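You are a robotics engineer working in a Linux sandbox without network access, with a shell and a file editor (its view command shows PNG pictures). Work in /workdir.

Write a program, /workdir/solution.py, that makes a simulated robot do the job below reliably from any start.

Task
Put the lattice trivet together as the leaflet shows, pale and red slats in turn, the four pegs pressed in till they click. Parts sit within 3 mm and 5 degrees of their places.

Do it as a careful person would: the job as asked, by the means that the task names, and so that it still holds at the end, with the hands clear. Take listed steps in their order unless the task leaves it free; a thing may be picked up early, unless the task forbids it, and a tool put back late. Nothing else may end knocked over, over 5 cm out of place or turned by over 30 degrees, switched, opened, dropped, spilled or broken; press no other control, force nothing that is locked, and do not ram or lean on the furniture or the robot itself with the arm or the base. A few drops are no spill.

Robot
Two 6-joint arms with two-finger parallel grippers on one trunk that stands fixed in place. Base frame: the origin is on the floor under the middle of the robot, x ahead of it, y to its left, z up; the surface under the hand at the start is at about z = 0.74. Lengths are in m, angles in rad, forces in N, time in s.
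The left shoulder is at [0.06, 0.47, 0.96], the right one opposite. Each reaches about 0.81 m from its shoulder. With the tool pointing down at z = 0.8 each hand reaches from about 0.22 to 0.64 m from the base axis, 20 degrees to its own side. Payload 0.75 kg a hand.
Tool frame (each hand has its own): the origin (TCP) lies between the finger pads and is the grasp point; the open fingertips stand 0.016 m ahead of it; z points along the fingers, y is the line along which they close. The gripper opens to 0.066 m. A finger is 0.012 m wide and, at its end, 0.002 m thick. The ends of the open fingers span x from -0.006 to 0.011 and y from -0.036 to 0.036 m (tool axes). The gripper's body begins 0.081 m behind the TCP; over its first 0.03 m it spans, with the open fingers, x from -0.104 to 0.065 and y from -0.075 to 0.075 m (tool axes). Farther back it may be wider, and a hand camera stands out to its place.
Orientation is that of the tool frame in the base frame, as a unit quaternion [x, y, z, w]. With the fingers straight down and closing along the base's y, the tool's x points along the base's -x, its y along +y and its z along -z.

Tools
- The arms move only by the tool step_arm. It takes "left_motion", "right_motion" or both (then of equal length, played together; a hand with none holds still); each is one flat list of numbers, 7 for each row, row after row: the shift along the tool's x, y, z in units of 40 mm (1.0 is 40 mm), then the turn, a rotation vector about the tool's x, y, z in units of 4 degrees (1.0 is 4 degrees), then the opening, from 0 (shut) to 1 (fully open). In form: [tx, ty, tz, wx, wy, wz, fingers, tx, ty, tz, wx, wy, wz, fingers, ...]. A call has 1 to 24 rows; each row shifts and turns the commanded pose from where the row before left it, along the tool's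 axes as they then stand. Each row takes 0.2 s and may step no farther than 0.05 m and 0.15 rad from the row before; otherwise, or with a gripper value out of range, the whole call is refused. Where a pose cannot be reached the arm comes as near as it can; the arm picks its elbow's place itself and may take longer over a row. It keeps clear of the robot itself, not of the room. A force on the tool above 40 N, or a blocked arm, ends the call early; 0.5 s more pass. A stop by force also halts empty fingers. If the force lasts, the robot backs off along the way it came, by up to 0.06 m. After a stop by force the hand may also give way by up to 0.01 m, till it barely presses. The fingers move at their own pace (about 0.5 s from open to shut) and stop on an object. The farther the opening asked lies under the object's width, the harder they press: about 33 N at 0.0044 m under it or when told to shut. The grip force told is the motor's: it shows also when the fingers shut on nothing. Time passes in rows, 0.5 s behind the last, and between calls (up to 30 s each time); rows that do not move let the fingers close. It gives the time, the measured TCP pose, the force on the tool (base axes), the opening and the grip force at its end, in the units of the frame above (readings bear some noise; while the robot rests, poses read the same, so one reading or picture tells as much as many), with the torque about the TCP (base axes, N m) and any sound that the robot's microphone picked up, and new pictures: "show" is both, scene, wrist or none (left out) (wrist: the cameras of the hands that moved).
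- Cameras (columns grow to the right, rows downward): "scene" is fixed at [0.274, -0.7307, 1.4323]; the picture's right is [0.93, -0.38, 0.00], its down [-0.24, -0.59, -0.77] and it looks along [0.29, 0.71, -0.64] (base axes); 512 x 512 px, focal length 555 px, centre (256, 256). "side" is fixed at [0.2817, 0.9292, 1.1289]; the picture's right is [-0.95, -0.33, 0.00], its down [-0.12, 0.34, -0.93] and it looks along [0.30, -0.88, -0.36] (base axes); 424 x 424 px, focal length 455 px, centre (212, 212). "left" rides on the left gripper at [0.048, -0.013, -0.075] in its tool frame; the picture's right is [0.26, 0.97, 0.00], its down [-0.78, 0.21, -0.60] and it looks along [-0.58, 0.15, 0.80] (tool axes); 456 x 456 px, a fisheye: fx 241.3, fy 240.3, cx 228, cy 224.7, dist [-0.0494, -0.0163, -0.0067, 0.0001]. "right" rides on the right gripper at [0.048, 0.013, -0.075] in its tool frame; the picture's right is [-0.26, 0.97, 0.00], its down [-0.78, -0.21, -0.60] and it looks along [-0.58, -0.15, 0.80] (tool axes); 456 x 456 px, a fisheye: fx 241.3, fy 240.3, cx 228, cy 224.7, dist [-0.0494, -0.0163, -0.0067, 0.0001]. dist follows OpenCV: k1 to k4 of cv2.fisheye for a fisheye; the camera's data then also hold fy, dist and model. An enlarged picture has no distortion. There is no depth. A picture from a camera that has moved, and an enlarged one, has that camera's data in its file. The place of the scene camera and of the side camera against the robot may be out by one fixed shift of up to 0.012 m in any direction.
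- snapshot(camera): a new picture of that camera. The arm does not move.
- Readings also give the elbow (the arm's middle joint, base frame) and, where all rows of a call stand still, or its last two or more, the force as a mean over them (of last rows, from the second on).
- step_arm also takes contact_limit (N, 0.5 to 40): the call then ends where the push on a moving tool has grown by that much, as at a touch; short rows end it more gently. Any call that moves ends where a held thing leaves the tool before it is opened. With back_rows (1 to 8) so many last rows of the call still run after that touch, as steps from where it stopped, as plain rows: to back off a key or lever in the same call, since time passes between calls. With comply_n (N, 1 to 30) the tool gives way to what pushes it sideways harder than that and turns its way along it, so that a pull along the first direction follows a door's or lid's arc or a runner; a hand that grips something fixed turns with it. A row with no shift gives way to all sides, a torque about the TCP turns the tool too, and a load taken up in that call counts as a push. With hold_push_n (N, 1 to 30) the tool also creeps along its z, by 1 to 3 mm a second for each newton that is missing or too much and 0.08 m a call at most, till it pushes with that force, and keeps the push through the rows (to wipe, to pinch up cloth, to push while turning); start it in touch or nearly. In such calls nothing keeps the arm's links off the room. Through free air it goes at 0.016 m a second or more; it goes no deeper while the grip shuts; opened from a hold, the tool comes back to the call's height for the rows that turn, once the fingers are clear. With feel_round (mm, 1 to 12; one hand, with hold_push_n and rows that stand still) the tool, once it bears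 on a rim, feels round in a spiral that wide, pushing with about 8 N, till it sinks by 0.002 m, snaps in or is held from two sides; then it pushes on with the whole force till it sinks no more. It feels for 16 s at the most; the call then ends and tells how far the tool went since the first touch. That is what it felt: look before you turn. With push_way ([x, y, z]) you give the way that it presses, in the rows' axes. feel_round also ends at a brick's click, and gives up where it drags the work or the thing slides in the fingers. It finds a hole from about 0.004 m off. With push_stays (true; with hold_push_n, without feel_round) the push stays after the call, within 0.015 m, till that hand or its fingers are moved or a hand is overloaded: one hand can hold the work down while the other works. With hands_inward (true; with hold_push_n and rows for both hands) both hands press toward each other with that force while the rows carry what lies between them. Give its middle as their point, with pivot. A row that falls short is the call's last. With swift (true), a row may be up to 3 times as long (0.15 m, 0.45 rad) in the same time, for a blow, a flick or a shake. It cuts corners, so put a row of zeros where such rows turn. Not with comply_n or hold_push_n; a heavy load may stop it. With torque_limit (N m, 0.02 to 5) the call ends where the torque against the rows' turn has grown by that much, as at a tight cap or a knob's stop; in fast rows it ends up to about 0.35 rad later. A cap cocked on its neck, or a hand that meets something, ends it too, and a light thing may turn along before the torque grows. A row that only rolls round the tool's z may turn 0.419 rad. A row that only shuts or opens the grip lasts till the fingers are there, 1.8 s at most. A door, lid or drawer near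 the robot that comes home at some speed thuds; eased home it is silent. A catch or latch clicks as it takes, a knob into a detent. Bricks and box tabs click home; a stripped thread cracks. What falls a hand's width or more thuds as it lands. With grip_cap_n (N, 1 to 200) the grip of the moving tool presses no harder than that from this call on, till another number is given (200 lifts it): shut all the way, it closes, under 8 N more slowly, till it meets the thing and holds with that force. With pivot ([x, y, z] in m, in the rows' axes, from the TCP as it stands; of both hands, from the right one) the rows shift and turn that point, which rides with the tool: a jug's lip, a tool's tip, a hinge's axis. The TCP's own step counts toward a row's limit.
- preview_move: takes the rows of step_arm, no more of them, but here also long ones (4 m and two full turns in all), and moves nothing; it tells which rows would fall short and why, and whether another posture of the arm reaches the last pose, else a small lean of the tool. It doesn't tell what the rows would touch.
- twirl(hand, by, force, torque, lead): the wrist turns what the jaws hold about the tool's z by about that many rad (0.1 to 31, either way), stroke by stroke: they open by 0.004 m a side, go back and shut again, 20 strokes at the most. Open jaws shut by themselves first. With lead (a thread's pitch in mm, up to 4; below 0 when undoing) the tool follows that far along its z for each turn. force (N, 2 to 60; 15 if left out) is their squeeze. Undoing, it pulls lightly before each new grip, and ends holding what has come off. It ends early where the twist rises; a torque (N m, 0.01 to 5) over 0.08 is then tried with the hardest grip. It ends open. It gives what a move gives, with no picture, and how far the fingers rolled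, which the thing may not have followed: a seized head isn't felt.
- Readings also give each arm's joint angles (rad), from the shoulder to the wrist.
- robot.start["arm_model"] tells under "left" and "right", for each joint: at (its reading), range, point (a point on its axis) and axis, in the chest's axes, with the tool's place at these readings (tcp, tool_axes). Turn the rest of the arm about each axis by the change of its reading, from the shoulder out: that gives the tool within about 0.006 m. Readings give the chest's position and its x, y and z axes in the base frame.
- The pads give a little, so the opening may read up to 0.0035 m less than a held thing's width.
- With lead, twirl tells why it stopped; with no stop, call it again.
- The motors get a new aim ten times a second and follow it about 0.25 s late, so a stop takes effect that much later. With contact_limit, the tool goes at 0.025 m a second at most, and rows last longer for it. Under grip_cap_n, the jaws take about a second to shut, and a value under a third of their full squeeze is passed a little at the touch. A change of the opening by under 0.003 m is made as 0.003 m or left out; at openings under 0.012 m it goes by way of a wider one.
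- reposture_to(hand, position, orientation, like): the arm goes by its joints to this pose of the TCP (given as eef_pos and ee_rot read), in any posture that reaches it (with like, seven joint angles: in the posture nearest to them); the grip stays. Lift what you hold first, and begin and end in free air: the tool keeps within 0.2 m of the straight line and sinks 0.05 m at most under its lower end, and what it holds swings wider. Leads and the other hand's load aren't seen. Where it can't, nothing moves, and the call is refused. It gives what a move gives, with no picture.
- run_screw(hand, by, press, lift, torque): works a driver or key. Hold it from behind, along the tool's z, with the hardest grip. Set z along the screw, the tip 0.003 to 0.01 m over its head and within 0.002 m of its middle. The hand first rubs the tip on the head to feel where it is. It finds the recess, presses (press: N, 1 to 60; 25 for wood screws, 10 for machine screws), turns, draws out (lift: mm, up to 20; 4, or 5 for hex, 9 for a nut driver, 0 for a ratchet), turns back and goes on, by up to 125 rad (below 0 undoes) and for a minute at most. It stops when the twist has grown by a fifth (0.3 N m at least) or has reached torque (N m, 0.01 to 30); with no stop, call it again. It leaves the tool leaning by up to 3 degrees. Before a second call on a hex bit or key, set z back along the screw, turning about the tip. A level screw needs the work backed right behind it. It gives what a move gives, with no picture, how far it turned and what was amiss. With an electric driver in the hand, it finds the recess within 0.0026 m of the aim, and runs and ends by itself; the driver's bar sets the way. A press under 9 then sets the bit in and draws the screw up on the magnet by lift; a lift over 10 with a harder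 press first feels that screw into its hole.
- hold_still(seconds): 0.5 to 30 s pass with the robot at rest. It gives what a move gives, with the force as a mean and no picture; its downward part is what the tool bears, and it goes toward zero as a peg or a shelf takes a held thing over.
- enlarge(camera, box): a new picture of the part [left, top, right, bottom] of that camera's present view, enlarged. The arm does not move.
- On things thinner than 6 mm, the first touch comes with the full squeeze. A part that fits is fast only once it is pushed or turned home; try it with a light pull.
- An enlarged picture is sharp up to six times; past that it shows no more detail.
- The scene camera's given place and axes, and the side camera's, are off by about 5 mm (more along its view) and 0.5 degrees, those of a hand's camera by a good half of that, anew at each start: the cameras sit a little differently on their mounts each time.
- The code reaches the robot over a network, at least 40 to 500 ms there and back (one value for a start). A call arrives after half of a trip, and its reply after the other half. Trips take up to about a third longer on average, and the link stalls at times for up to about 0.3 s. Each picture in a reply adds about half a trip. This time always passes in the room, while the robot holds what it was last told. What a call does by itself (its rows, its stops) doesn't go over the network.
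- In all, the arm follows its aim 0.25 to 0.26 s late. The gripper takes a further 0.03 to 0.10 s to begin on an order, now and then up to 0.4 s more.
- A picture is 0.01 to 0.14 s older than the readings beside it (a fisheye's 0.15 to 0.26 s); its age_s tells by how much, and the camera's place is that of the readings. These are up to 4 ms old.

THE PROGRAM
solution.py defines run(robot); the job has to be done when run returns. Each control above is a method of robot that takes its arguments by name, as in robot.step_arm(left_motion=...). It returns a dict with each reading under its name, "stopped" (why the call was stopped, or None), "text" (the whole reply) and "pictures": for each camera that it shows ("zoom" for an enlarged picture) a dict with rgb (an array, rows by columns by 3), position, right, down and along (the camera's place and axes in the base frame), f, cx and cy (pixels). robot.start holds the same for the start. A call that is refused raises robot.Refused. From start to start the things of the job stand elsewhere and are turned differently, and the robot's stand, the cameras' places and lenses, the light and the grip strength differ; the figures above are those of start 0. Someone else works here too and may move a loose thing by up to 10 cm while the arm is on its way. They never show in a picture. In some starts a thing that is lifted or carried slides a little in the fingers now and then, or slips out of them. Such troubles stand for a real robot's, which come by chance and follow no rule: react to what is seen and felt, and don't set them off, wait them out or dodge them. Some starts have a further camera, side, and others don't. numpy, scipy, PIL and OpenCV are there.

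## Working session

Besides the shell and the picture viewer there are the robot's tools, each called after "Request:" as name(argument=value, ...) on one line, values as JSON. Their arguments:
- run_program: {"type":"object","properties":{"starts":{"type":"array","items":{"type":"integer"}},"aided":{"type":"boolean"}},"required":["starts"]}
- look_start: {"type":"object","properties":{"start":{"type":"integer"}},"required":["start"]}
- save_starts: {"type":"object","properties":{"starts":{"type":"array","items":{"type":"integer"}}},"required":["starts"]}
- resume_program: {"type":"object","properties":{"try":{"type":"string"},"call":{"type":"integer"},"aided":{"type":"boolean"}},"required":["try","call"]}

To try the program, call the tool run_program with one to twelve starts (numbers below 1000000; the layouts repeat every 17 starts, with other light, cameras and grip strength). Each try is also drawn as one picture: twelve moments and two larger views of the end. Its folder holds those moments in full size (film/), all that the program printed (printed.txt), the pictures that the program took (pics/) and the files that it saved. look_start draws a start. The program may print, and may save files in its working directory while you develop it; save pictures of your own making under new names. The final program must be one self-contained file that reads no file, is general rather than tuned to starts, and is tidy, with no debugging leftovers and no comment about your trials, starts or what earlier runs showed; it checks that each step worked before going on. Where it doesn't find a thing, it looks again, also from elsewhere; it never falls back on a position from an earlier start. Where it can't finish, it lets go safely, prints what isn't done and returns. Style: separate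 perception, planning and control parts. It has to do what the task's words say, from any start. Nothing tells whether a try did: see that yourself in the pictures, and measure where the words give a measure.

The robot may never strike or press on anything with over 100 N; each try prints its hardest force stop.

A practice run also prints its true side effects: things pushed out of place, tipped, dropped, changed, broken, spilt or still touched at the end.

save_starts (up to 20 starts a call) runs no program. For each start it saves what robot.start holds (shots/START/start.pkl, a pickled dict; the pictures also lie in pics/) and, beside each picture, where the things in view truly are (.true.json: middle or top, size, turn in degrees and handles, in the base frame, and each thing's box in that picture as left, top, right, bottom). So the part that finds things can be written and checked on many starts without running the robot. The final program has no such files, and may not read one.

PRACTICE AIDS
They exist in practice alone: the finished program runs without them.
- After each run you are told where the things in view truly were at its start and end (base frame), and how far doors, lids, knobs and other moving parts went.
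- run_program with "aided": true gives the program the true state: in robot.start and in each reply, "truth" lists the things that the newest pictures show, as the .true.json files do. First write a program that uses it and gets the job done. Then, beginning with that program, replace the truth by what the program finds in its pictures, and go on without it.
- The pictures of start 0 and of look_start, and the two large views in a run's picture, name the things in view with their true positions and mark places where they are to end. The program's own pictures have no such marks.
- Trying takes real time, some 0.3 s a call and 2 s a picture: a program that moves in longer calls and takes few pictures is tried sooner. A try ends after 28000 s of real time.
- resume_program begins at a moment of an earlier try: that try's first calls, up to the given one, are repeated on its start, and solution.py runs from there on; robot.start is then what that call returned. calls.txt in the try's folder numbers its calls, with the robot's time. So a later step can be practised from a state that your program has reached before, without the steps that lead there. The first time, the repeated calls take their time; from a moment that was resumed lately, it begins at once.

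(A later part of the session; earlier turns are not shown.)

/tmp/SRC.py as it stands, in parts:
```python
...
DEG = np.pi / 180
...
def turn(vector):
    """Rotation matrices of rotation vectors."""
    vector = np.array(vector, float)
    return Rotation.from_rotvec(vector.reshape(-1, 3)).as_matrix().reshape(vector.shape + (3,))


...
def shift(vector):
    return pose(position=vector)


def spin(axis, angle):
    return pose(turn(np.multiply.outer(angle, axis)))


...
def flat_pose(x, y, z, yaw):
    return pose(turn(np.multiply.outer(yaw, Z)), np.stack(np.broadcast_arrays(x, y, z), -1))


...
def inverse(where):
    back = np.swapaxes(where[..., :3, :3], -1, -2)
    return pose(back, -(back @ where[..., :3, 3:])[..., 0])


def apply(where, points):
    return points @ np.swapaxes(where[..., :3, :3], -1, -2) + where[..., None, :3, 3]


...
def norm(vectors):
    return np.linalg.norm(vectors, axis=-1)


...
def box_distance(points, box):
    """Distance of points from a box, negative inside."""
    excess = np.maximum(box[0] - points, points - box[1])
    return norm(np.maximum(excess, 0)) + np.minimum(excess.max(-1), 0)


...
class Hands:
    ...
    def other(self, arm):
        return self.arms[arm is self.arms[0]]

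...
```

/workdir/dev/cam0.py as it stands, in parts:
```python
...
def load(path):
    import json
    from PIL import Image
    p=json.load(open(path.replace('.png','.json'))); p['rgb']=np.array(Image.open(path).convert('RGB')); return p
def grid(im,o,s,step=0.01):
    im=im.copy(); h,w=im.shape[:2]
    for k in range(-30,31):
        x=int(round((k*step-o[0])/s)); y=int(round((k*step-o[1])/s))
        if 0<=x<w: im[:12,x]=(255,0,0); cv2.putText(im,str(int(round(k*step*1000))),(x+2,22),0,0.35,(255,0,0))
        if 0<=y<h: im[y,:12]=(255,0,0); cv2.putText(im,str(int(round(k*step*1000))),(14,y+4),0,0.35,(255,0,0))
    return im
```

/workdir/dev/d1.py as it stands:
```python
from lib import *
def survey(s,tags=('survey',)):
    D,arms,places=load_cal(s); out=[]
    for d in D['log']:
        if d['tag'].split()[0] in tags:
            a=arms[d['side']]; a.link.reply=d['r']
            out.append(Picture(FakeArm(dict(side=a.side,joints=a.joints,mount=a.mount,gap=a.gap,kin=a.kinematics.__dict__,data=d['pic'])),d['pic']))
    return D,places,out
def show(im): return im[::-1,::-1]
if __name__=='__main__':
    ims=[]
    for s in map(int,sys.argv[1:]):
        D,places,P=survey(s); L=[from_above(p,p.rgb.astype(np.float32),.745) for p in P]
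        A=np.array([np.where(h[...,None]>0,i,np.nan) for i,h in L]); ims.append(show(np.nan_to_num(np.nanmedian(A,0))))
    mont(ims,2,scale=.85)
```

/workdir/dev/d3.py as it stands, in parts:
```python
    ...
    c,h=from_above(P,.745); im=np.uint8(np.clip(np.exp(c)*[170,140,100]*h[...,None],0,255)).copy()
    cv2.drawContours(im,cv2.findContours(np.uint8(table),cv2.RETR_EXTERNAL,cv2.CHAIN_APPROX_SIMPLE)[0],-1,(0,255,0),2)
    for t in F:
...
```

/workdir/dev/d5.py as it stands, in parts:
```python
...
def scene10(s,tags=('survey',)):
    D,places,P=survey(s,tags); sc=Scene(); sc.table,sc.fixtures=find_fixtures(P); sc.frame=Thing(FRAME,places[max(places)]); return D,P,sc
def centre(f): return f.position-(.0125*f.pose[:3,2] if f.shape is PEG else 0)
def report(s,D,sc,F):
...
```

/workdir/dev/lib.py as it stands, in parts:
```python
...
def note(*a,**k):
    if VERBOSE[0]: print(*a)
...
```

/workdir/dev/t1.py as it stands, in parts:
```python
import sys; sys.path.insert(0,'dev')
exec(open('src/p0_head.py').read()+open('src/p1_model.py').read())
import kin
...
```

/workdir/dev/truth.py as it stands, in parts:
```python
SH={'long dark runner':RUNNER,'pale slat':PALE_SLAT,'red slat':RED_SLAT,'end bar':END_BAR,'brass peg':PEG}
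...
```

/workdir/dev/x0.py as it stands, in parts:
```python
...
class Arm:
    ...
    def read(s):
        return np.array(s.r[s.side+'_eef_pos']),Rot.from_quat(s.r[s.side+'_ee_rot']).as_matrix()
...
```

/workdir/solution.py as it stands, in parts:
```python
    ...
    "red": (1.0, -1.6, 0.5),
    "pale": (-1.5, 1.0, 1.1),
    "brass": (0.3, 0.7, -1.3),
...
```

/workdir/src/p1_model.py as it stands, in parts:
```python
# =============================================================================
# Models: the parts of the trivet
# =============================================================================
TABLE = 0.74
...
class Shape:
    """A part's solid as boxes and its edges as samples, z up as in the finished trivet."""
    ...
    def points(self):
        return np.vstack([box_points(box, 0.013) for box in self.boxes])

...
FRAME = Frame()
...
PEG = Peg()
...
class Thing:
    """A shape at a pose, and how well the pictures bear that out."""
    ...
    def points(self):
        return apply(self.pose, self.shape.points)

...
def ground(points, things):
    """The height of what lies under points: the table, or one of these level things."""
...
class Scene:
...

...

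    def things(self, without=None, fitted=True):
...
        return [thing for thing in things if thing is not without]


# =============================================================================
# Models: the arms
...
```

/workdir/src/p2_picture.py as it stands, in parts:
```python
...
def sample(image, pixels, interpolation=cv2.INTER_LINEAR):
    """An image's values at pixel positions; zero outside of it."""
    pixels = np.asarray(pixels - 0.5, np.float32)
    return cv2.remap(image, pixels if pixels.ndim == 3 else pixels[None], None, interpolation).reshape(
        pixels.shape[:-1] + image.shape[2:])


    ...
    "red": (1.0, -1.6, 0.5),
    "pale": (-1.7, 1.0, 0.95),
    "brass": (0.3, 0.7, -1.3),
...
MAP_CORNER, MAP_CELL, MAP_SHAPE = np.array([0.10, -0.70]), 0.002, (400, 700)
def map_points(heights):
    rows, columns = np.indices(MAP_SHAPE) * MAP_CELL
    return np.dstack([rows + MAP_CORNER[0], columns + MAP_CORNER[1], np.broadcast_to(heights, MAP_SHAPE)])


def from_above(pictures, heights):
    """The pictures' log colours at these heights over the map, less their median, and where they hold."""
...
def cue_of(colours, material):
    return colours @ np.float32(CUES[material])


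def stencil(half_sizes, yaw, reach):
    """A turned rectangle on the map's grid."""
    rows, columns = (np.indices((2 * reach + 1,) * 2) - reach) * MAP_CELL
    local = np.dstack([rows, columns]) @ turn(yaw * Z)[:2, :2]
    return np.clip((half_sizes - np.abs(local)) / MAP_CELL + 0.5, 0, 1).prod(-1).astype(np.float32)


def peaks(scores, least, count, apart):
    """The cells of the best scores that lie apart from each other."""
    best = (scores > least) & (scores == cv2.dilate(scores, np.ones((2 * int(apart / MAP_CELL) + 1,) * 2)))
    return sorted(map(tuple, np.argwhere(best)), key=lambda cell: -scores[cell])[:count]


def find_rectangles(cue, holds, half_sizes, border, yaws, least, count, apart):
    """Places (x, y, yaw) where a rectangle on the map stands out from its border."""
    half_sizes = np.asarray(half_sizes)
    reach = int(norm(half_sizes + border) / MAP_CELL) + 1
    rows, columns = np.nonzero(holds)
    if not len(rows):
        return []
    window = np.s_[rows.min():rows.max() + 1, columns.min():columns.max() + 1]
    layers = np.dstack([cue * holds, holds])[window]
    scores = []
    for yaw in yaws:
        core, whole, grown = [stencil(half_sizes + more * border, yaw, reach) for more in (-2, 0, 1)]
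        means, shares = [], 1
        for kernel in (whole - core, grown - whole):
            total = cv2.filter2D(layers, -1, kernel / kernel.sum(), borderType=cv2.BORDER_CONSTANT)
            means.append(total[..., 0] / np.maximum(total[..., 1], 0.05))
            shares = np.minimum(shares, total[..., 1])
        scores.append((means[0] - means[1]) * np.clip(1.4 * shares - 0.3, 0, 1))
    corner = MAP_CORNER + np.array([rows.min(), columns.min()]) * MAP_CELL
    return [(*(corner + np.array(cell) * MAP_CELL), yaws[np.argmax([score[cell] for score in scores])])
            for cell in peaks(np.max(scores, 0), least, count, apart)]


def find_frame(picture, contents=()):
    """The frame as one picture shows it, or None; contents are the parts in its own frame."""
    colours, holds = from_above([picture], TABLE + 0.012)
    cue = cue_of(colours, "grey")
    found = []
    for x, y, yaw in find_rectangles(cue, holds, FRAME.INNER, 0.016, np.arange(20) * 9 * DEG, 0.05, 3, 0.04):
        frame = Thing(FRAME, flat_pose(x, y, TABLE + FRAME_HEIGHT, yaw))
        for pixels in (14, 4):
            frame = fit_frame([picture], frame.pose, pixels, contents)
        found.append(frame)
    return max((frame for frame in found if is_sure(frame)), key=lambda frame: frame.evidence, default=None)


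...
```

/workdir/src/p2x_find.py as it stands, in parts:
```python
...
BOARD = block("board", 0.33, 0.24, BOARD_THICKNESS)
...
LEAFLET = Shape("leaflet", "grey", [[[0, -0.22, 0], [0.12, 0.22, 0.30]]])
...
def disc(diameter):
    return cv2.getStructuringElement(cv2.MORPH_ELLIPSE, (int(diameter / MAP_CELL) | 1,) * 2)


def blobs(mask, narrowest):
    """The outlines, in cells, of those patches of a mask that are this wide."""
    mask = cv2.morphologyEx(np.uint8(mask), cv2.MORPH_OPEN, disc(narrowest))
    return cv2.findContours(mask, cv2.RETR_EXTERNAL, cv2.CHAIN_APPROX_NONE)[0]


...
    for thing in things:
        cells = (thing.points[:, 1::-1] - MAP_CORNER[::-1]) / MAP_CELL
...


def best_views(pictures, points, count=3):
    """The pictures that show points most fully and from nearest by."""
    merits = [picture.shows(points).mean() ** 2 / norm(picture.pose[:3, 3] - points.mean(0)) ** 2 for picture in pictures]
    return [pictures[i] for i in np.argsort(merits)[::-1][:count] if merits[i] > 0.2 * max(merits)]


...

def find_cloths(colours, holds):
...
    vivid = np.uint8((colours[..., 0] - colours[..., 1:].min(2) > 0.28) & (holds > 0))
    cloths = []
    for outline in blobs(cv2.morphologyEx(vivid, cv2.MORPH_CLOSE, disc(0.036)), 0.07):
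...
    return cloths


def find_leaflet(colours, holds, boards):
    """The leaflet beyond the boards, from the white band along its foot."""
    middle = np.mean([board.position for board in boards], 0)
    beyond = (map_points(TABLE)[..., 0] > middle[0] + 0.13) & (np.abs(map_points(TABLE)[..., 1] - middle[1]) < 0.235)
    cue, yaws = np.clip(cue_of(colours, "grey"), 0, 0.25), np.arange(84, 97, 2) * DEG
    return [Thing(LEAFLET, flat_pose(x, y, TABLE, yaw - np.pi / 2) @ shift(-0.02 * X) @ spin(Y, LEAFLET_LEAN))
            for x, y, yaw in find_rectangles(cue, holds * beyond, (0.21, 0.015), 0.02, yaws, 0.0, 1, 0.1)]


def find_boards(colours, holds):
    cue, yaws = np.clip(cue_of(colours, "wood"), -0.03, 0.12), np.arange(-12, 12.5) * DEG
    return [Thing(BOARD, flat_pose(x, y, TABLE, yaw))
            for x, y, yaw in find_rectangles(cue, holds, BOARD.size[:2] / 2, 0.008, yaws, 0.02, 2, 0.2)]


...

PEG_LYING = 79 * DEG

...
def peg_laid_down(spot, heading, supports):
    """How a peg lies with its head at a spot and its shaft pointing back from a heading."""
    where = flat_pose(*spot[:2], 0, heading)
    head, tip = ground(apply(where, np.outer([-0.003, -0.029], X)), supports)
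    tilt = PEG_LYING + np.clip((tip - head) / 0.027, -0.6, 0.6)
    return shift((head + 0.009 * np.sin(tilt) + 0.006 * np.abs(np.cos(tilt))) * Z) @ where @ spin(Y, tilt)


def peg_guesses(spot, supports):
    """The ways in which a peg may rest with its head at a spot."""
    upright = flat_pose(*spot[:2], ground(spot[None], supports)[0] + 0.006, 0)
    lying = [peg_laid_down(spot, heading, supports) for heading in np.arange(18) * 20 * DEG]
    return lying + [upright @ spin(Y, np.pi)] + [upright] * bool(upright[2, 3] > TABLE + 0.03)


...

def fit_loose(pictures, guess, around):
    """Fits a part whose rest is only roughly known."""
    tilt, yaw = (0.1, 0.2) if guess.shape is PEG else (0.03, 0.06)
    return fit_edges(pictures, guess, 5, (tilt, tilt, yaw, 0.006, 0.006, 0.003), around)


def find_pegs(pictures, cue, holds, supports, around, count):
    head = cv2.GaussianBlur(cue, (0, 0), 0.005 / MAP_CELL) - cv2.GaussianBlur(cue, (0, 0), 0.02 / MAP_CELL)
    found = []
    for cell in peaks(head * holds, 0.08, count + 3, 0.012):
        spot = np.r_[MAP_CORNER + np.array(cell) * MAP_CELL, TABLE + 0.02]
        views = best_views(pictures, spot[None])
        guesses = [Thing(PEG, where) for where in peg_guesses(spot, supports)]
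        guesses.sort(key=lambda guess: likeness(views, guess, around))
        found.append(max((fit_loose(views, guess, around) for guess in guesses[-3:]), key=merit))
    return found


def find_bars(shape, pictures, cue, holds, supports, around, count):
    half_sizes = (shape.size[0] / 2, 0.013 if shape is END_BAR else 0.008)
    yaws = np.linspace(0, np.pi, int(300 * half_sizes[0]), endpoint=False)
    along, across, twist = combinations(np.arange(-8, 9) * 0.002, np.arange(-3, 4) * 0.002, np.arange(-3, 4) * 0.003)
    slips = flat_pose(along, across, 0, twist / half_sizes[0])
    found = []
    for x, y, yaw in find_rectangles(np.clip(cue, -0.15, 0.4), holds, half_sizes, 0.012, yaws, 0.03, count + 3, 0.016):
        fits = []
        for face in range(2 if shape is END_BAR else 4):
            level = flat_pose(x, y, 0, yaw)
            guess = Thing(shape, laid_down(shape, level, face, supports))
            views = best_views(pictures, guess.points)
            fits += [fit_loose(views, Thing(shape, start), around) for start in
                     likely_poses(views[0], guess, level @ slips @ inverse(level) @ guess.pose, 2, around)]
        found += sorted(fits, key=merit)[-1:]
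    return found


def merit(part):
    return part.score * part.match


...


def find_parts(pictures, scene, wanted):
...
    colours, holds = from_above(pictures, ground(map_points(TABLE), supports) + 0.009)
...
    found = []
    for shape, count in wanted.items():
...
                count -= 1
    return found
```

View /workdir/pics/m.png

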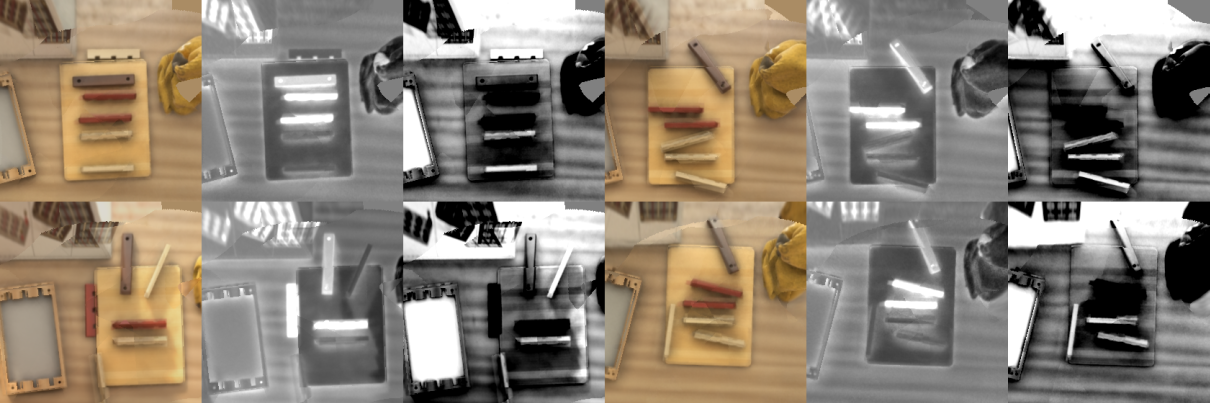

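```bash
cd /workdir; python3 - <<'EOF'
p='src/p2x_find.py'; s=open(p).read()
old=s[s.index("def find_cloths"):s.index("def find_leaflet")]
new='''def find_cloths(colours, holds):
    """Wide patches of strong colour, as low heaps."""
    vivid = np.uint8((colours[..., 0] - colours[..., 1:].min(2) > 0.28) & (holds > 0))
    cloths = []
    for outline in blobs(cv2.morphologyEx(vivid, cv2.MORPH_CLOSE, disc(0.036)), 0.07):
        spots = MAP_CORNER + outline[:, 0, ::-1] * MAP_CELL
        strips = np.array_split(spots[np.argsort(spots[:, 0])], 6)
        boxes = [[[*strip.min(0) + [0, 0.01], 0], [*strip.max(0) - [0, 0.01], 0.03]] for strip in strips]
        cloths.append(Thing(Shape("cloth", "cloth", boxes), shift(TABLE * Z)))
    return cloths


'''
s=s.replace(old,new)
s=s.replace("cv2.CHAIN_APPROX_SIMPLE)[0]","cv2.CHAIN_APPROX_NONE)[0]")
s=s.replace('''def best_views(''','''def footprints(things, margin=0.0):
    """The cells of the map that things cover, or come this near to."""
    mask = np.zeros(MAP_SHAPE, np.uint8)
    for thing in things:
        cells = (thing.points[:, 1::-1] - MAP_CORNER[::-1]) / MAP_CELL
        cv2.fillConvexPoly(mask, cv2.convexHull(np.round(cells).astype(np.int32)), 1)
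    return cv2.dilate(mask, disc(2 * margin)) > 0


def best_views(''')
old=s[s.index("def find_parts"):]
new='''def overlaps(part, other):
    """Whether two finds take up much the same room."""
    inside = box_distance(apply(inverse(other.pose), part.points), other.shape.bounds) < 0.003
    return inside.mean() > 0.3


def find_parts(pictures, scene, wanted):
    """Loose parts that the scene doesn't hold yet; wanted tells how many of each shape at most."""
    around = scene.things()
    clutter = [thing for thing in around if thing.shape is LEAFLET or thing.shape.material == "cloth"]
    supports = [thing for thing in around if thing not in clutter + scene.loose]
    colours, holds = from_above(pictures, ground(map_points(TABLE), supports) + 0.009)
    holds *= ~footprints(clutter, 0.012) & scene.table
    found = []
    for shape, count in wanted.items():
        cue, free = cue_of(colours, shape.material), holds * ~footprints(scene.loose + found, 0.003)
        finder = find_pegs if shape is PEG else functools.partial(find_bars, shape)
        parts = sorted(finder(pictures, cue, free, supports, around + found, count), key=merit, reverse=True)
        note(shape.name, [f'{p.score*100:.0f}/{p.match*100:.0f}' for p in parts])
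        for part in parts:
            if count and merit(part) > 0.25 and not any(overlaps(part, other) for other in found + scene.parts()):
                found.append(part)
                count -= 1
    return found


'''
s=s.replace(old,new)
s=s.replace("def find_bars(pictures, shape, cue,","def find_bars(shape, pictures, cue,").replace("find_rectangles(cue, holds, half_sizes, 0.012, yaws, 0.04, count + 5, 0.016)","find_rectangles(np.clip(cue, -0.15, 0.4), holds, half_sizes, 0.012, yaws, 0.03, count + 3, 0.016)").replace("count + 8, 0.012","count + 3, 0.012")
open(p,'w').write(s)
p='src/p1_model.py'; s=open(p).read()
old=s[s.index("    def things(self, without=None, fitted=True):"):s.index("# =============================================================================\n# Models: the arms")]
new='''    def parts(self):
        return self.loose + [Thing(part.shape, self.frame.pose @ part.pose) for part in self.fitted.values()]

    def things(self, without=None, fitted=True):
        things = self.fixtures + [self.frame] * bool(self.frame) + (self.parts() if fitted else self.loose)
        return [thing for thing in things if thing is not without]


'''
s=s.replace(old,new); open(p,'w').write(s)
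p='src/p2_picture.py'; s=open(p).read()
s=s.replace('"pale": (-1.5, 1.0, 1.1)','"pale": (-1.7, 1.0, 0.95)'); open(p,'w').write(s)
EOF
cd dev; sed -i 's/WANT={RUNNER:3,PALE_SLAT:3,RED_SLAT:2,END_BAR:2,PEG:4}/WANT={RUNNER:3,RED_SLAT:2,END_BAR:2,PALE_SLAT:3,PEG:4}/; s/; print(.     t.,round(time.time()-t0))//' d5.py; time (python3 d5.py 0 2 3 4 6 > /tmp/a.txt 2>&1 & python3 d5.py 7 9 13 15 16 > /tmp/b.txt 2>&1; wait); cat /tmp/a.txt /tmp/b.txt
```

```text
0 run94/71; run92/65; run95/68; pal87/77; red94/77; MISS pale slat [0.727, -0.32, 0.746] 90; MISS red slat [0.61, -0.308, 0.763] 0; pal86/78; MISS end bar [0.55, 0.339, 0.756] 0; end90/86; peg85/75; peg69/59 z5 T45/0; peg53/64; MISS brass peg [0.676, 0.434, 0.747] 78
     false pal75/62@41,-1 peg53/65@60,-55 red67/47@56,34 end60/44@61,-29
2 run87/62 xy10; run97/66 xy10; run95/66 xy10; pal80/61 z5 xy9; red86/75 z3 xy10; pal85/69 z3; red88/71 z3 xy10; MISS pale slat [0.49, -0.219, 0.763] 0; end91/80 xy12; end76/82 xy13; peg85/81 xy9; MISS brass peg [0.52, 0.445, 0.77] 0; peg77/77 xy15 T84/79; peg48/63 xy13 T73/79
     false peg59/53@63,13 pal52/57@47,-0
3 run95/70; run93/61; run95/65; pal93/79; red82/71; pal77/70; red95/81; pal80/71; end85/63; end82/81; peg84/65; peg72/59 z5 xy12 T45/0; peg55/63; MISS brass peg [0.736, 0.39, 0.747] 79
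     false peg58/63@60,-56
4 run81/67; run90/63; run93/71; pal83/70; red81/70; pal88/73; red81/66; MISS pale slat [0.506, -0.228, 0.763] 0; end91/72; end71/77; peg63/65 z-4 T86/99; peg63/68 T73/79; peg88/74; peg79/67
     false 
6 run66/75; run95/65; run98/69; pal88/77; red96/80; pal90/81; red94/79; pal86/77; end95/84; end75/80; peg55/64; peg68/58 z6 T44/0; peg81/73; peg67/64 xy19
     false 
7 run91/67; run96/68; run97/79; pal88/80; red95/80; MISS pale slat [0.378, -0.28, 0.763] 0; red81/74; MISS pale slat [0.487, -0.392, 0.763] 0; end94/81; end96/89; peg73/69; peg80/69; peg76/65; peg63/70
     false 
9 run86/66; run96/68; run98/69; pal74/65 z2; red80/72; pal85/72; red92/67; pal96/82; end95/71 T5/0; end73/73; peg61/59; peg61/62 xy12 T38/0; peg59/59 z2; peg75/67 T82/99
     false 
13 run88/73; run97/67; run97/73; MISS pale slat [0.381, -0.28, 0.762] 7; red89/77; pal76/69; red88/70; pal80/70; end89/72; end81/75; peg80/62 z-3 T64/76; peg68/66; peg58/63 xy11 T53/79; peg81/66
     false pal75/65@64,-7
15 run96/78; run96/72; run95/69; pal95/72; red77/78; pal89/78; red94/82; pal83/74; end90/69; end95/90; peg58/64; peg54/56 z11 xy15 T76/0; MISS brass peg [0.731, 0.387, 0.757] 79; peg58/57 z-3
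     false peg54/66@62,-47
16 run88/66; run92/63; run95/67; pal78/67; red89/70; pal88/79; red89/72; MISS pale slat [0.517, -0.37, 0.763] 0; end93/71; end90/84; peg79/66 T68/62; MISS brass peg [0.69, 0.331, 0.757] 79; peg82/79; MISS brass peg [0.551, 0.446, 0.747] 78
     false peg77/65@61,50 peg69/70@65,0
real	1m46.924s
user	3m28.422s
sys	0m1.086s
```

```bash
cd /workdir; python3 - <<'EOF'
p='src/p2_picture.py'; s=open(p).read()
old=s[s.index("def stencil("):s.index("def peaks(")]
new='''def stencil(rectangles, margin, yaw, reach):
    """Rectangles (middle x, half length, half width), grown by a margin and turned, on the map's grid."""
    rows, columns = (np.indices((2 * reach + 1,) * 2) - reach) * MAP_CELL
    local = np.dstack([rows, columns]) @ turn(yaw * Z)[:2, :2]
    inside = [np.add(halves, margin) - np.abs(local - (x, 0)) for x, *halves in rectangles]
    return np.float32(np.clip(np.divide(inside, MAP_CELL) + 0.5, 0, 1).prod(-1).max(0))


'''
s=s.replace(old,new)
s=s.replace('''def find_rectangles(cue, holds, half_sizes, border, yaws, least, count, apart):
    """Places (x, y, yaw) where a rectangle on the map stands out from its border."""
    half_sizes = np.asarray(half_sizes)
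    reach = int(norm(half_sizes + border) / MAP_CELL) + 1
''','''def find_outline(cue, holds, rectangles, border, yaws, least, count, apart):
    """Places (x, y, yaw) where an outline made of rectangles stands out from its border on the map."""
    reach = int(max(np.hypot(abs(x) + a + border, b + border) for x, a, b in rectangles) / MAP_CELL) + 1
''')
s=s.replace("stencil(half_sizes + more * border, yaw, reach)","stencil(rectangles, more * border, yaw, reach)")
s=s.replace("find_rectangles(cue, holds, FRAME.INNER,","find_outline(cue, holds, [(0, *FRAME.INNER)],")
open(p,'w').write(s)
p='src/p2x_find.py'; s=open(p).read()
s=s.replace("find_rectangles(cue, holds * beyond, (0.21, 0.015),","find_outline(cue, holds * beyond, [(0, 0.21, 0.015)],")
s=s.replace("find_rectangles(cue, holds, BOARD.size[:2] / 2,","find_outline(cue, holds, [(0, *BOARD.size[:2] / 2)],")
s=s.replace("find_rectangles(np.clip(cue, -0.15, 0.4), holds, half_sizes,","find_outline(np.clip(cue, -0.15, 0.4), holds, [(0, *half_sizes)],")
old=s[s.index("    for outline in blobs(cv2.morphologyEx(vivid"):s.index("def find_leaflet")]
new='''    for outline in blobs(cv2.morphologyEx(vivid, cv2.MORPH_CLOSE, disc(0.03)), 0.036):
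        if cv2.contourArea(outline) * MAP_CELL ** 2 > 0.006:
            spots = MAP_CORNER + outline[:, 0, ::-1] * MAP_CELL
            strips = np.array_split(spots[np.argsort(spots[:, 0])], 6)
            boxes = [[[*strip.min(0) + [0, 0.01], 0], [*strip.max(0) - [0, 0.01], 0.03]] for strip in strips]
            cloths.append(Thing(Shape("cloth", "cloth", boxes), shift(TABLE * Z)))
    return cloths


'''
s=s.replace(old,new)
old=s[s.index("def peg_guesses"):s.index("def fit_loose")]
s=s.replace(old,'')
old=s[s.index("def find_pegs"):s.index("def find_bars")]
new='''def find_pegs(pictures, cue, holds, supports, around, count):
    cue, guesses = np.clip(cue, 0, 0.8), []
    lying, upright = [(0, 0.006, 0.009), (-0.018, 0.012, 0.004)], [(0, 0.008, 0.008)]
    for x, y, yaw in find_outline(cue, holds, lying, 0.006, np.arange(24) * 15 * DEG, 0.12, count + 3, 0.012):
        guesses.append(peg_laid_down((x, y), yaw, supports))
    for x, y, _ in find_outline(cue, holds, upright, 0.006, [0], 0.12, count + 3, 0.012):
        height = ground(np.array([[x, y, 0]]), supports)[0]
        guesses += [flat_pose(x, y, height + 0.006, 0) @ spin(Y, np.pi * (height < TABLE + 0.03))]
    return [fit_loose(best_views(pictures, guess.points), guess, around) for guess in (Thing(PEG, where) for where in guesses)]


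'''
s=s.replace(old,new)
s=s.replace('''        parts = sorted(finder(pictures, cue, free, supports, around + found, count), key=merit, reverse=True)
        note(shape.name, [f'{p.score*100:.0f}/{p.match*100:.0f}' for p in parts])
''','''        parts = sorted(finder(pictures, cue, free, supports, around + found, count), key=merit, reverse=True)
        for part in parts:
            core = apply(part.pose, np.outer(np.linspace(-0.4, 0.4, 9) * (shape.size[0] if shape is not PEG else 0.01), X))
            part.colour = np.median(sample(colours, (core[:, 1::-1] - MAP_CORNER[::-1]) / MAP_CELL + 0.5), 0)
        DEBUG.extend(parts)
''')
s=s.replace("PEG_LYING = ","DEBUG = []\nPEG_LYING = ")
open(p,'w').write(s)
EOF
cat > dev/d7.py <<'EOF'
from d5 import *
for s in map(int,sys.argv[1:]):
    D,P,sc=scene10(s); DEBUG.clear(); F=find_parts(P,sc,WANT); report(s,D,sc,F)
    T=[t for t in D['truth'] if t['name'] in SH]
    pickle.dump([(f.shape.name,f.pose,f.score,f.match,f.colour,min((norm(centre(f)-t['centre']) for t in T if SH[t['name']] is f.shape))) for f in DEBUG],open(f'/tmp/det{s}.pkl','wb'))
EOF
cd dev; time (python3 d7.py 0 2 3 4 6 > /tmp/a.txt 2>&1 & python3 d7.py 7 9 13 15 16 > /tmp/b.txt 2>&1; wait); cat /tmp/a.txt /tmp/b.txt | grep -o "^[0-9]* \|MISS[^;]*\|false.*\|Error.*" | tr '\n' ' '
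python3 - <<'EOF'
import pickle,numpy as np
np.set_printoptions(precision=2,suppress=True,linewidth=200)
A=[r for s in [0,2,3,4,6,7,9,13,15,16] for r in pickle.load(open(f'/tmp/det{s}.pkl','rb'))]
print()
for n in ('runner','red slat','end bar','pale slat','peg'):
    for ok in (1,0):
        R=np.array([[r[2]*r[3],r[4][0]-r[4][1],r[4][1]-r[4][2],r[4].mean()] for r in A if r[0]==n and (r[5]<.016)==ok and r[2]*r[3]>.25])
        if len(R): print(n,ok,len(R),*[np.percentile(R[:,i],[0,10,50,90,100]) for i in range(4)])
EOF
```

```text
0  MISS pale slat [0.727, -0.32, 0.746] 90 MISS red slat [0.61, -0.308, 0.763] 0 MISS end bar [0.654, -0.292, 0.756] 0 MISS brass peg [0.676, 0.434, 0.747] 78   false pal75/62@41,-1 red80/54@66,-28 end60/44@61,-29 peg51/52@66,44 2  MISS pale slat [0.49, -0.219, 0.763] 0   false pal52/57@47,-0 3    false  4  MISS pale slat [0.506, -0.228, 0.763] 0   false  6    false  7  MISS pale slat [0.378, -0.28, 0.763] 0 MISS pale slat [0.487, -0.392, 0.763] 0   false  9    false  13  MISS pale slat [0.381, -0.28, 0.762] 7   false pal75/65@64,-7 15  MISS brass peg [0.731, 0.387, 0.757] 79   false peg64/53@70,-0 16  MISS pale slat [0.517, -0.37, 0.763] 0   false  
runner 1 30 [0.49 0.56 0.64 0.69 0.77] [-0.01  0.04  0.08  0.13  0.18] [-0.23 -0.12 -0.06 -0.01  0.02] [-0.99 -0.88 -0.71 -0.52 -0.35]
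runner 0 5 [0.26 0.28 0.33 0.42 0.45] [0.05 0.09 0.15 0.4  0.55] [-0.06 -0.05  0.02  0.04  0.05] [-1.02 -1.01 -0.82 -0.46 -0.33]
red slat 1 20 [0.3  0.57 0.62 0.77 0.78] [0.47 0.51 0.59 0.65 0.69] [-0.14 -0.03  0.    0.09  0.11] [-0.85 -0.81 -0.7  -0.55 -0.39]
red slat 0 21 [0.28 0.3  0.32 0.36 0.43] [-0.    0.02  0.04  0.1   0.15] [-0.18 -0.16 -0.13 -0.09 -0.08] [-0.55 -0.5  -0.43 -0.37 -0.17]
end bar 1 20 [0.53 0.54 0.66 0.8  0.86] [-0.05  0.01  0.03  0.08  0.13] [-0.2  -0.19 -0.15 -0.11 -0.08] [-0.58 -0.51 -0.38 -0.14 -0.1 ]
end bar 0 16 [0.26 0.27 0.3  0.38 0.45] [0.01 0.02 0.05 0.57 0.59] [-0.13 -0.03  0.02  0.06  0.19] [-0.78 -0.71 -0.6  -0.33 -0.3 ]
pale slat 1 23 [0.48 0.52 0.64 0.72 0.78] [-0.17 -0.13 -0.05 -0.02  0.  ] [-0.11 -0.06 -0.    0.04  0.06] [0.05 0.11 0.22 0.37 0.49]
pale slat 0 6 [0.26 0.28 0.35 0.47 0.49] [-0.17 -0.15 -0.13 -0.03  0.05] [-0.23 -0.22 -0.18  0.01  0.11] [-0.46 -0.32 -0.01  0.24  0.27]
peg 1 69 [0.26 0.28 0.38 0.58 0.65] [-0.04  0.01  0.09  0.16  0.23] [-0.01  0.26  0.56  0.77  0.89] [-0.88 -0.74 -0.4  -0.09  0.19]
peg 0 18 [0.25 0.27 0.31 0.35 0.41] [-0.01  0.03  0.08  0.12  0.19] [-0.    0.03  0.51  0.65  0.68] [-0.81 -0.68 -0.38 -0.17  0.17]
real	1m49.089s
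user	3m30.027s
sys	0m0.802s
```

```bash
cd /workdir; ls; wc -l src/*.py dev/*.py; ls runs | tail -20
```

```text
__pycache__
build.py
dev
lay.py
pics
runs
shots
solution.py
src
start0
   127 src/p0_head.py
   353 src/p1_model.py
   348 src/p2_picture.py
   194 src/p2x_find.py
    69 src/p3_calib.py
   385 src/p4_plan.py
   144 src/p5_arm.py
   179 src/p6_skills.py
    12 dev/a1.py
    19 dev/a10.py
    10 dev/a2.py
    14 dev/a3.py
    26 dev/a4.py
    47 dev/a5.py
    30 dev/a6.py
     4 dev/a7.py
    51 dev/a8.py
    27 dev/a9.py
     9 dev/b1.py
    28 dev/b2.py
    17 dev/b3.py
    13 dev/b4.py
    26 dev/b5.py
     7 dev/c1.py
    13 dev/c2.py
     5 dev/c3.py
    20 dev/c4.py
    33 dev/c5.py
    33 dev/c6.py
    30 dev/c7.py
    12 dev/c8.py
    42 dev/c9.py
    31 dev/cam0.py
    15 dev/d1.py
    17 dev/d2.py
    11 dev/d3.py
     9 dev/d4.py
    19 dev/d5.py
     8 dev/d6.py
     5 dev/d7.py
    26 dev/f1.py
    81 dev/fit0.py
    10 dev/h1.py
     8 dev/h2.py
    17 dev/h3.py
    47 dev/harness.py
    25 dev/kin.py
    22 dev/kin0.py
     8 dev/lay2.py
    89 dev/lib.py
     4 dev/m1.py
    16 dev/m10.py
    14 dev/m2.py
     6 dev/m3.py
     6 dev/m4.py
    13 dev/m5.py
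     6 dev/m6.py
    18 dev/m7.py
    13 dev/m8.py
    11 dev/m9.py
     8 dev/mont.py
    56 dev/r1.py
    50 dev/r2.py
    27 dev/r3.py
    39 dev/r4.py
    14 dev/r5.py
    18 dev/r6.py
    36 dev/r7.py
    33 dev/setup.py
    10 dev/t1.py
    12 dev/t2.py
    13 dev/t3.py
    25 dev/t4.py
    11 dev/t5.py
    13 dev/t6.py
    23 dev/truth.py
     3 dev/v1.py
    37 dev/x0.py
  3310 total
014_start1
015_start1
016_start1
017_start1
018_start1
019_start1
020_start1
021_start1
022_start1
023_start1
023_start4
023_start9
024_start4
024_start9
025_start1
026_start9
027_start1
028_start1
029_start1
030_start1
```

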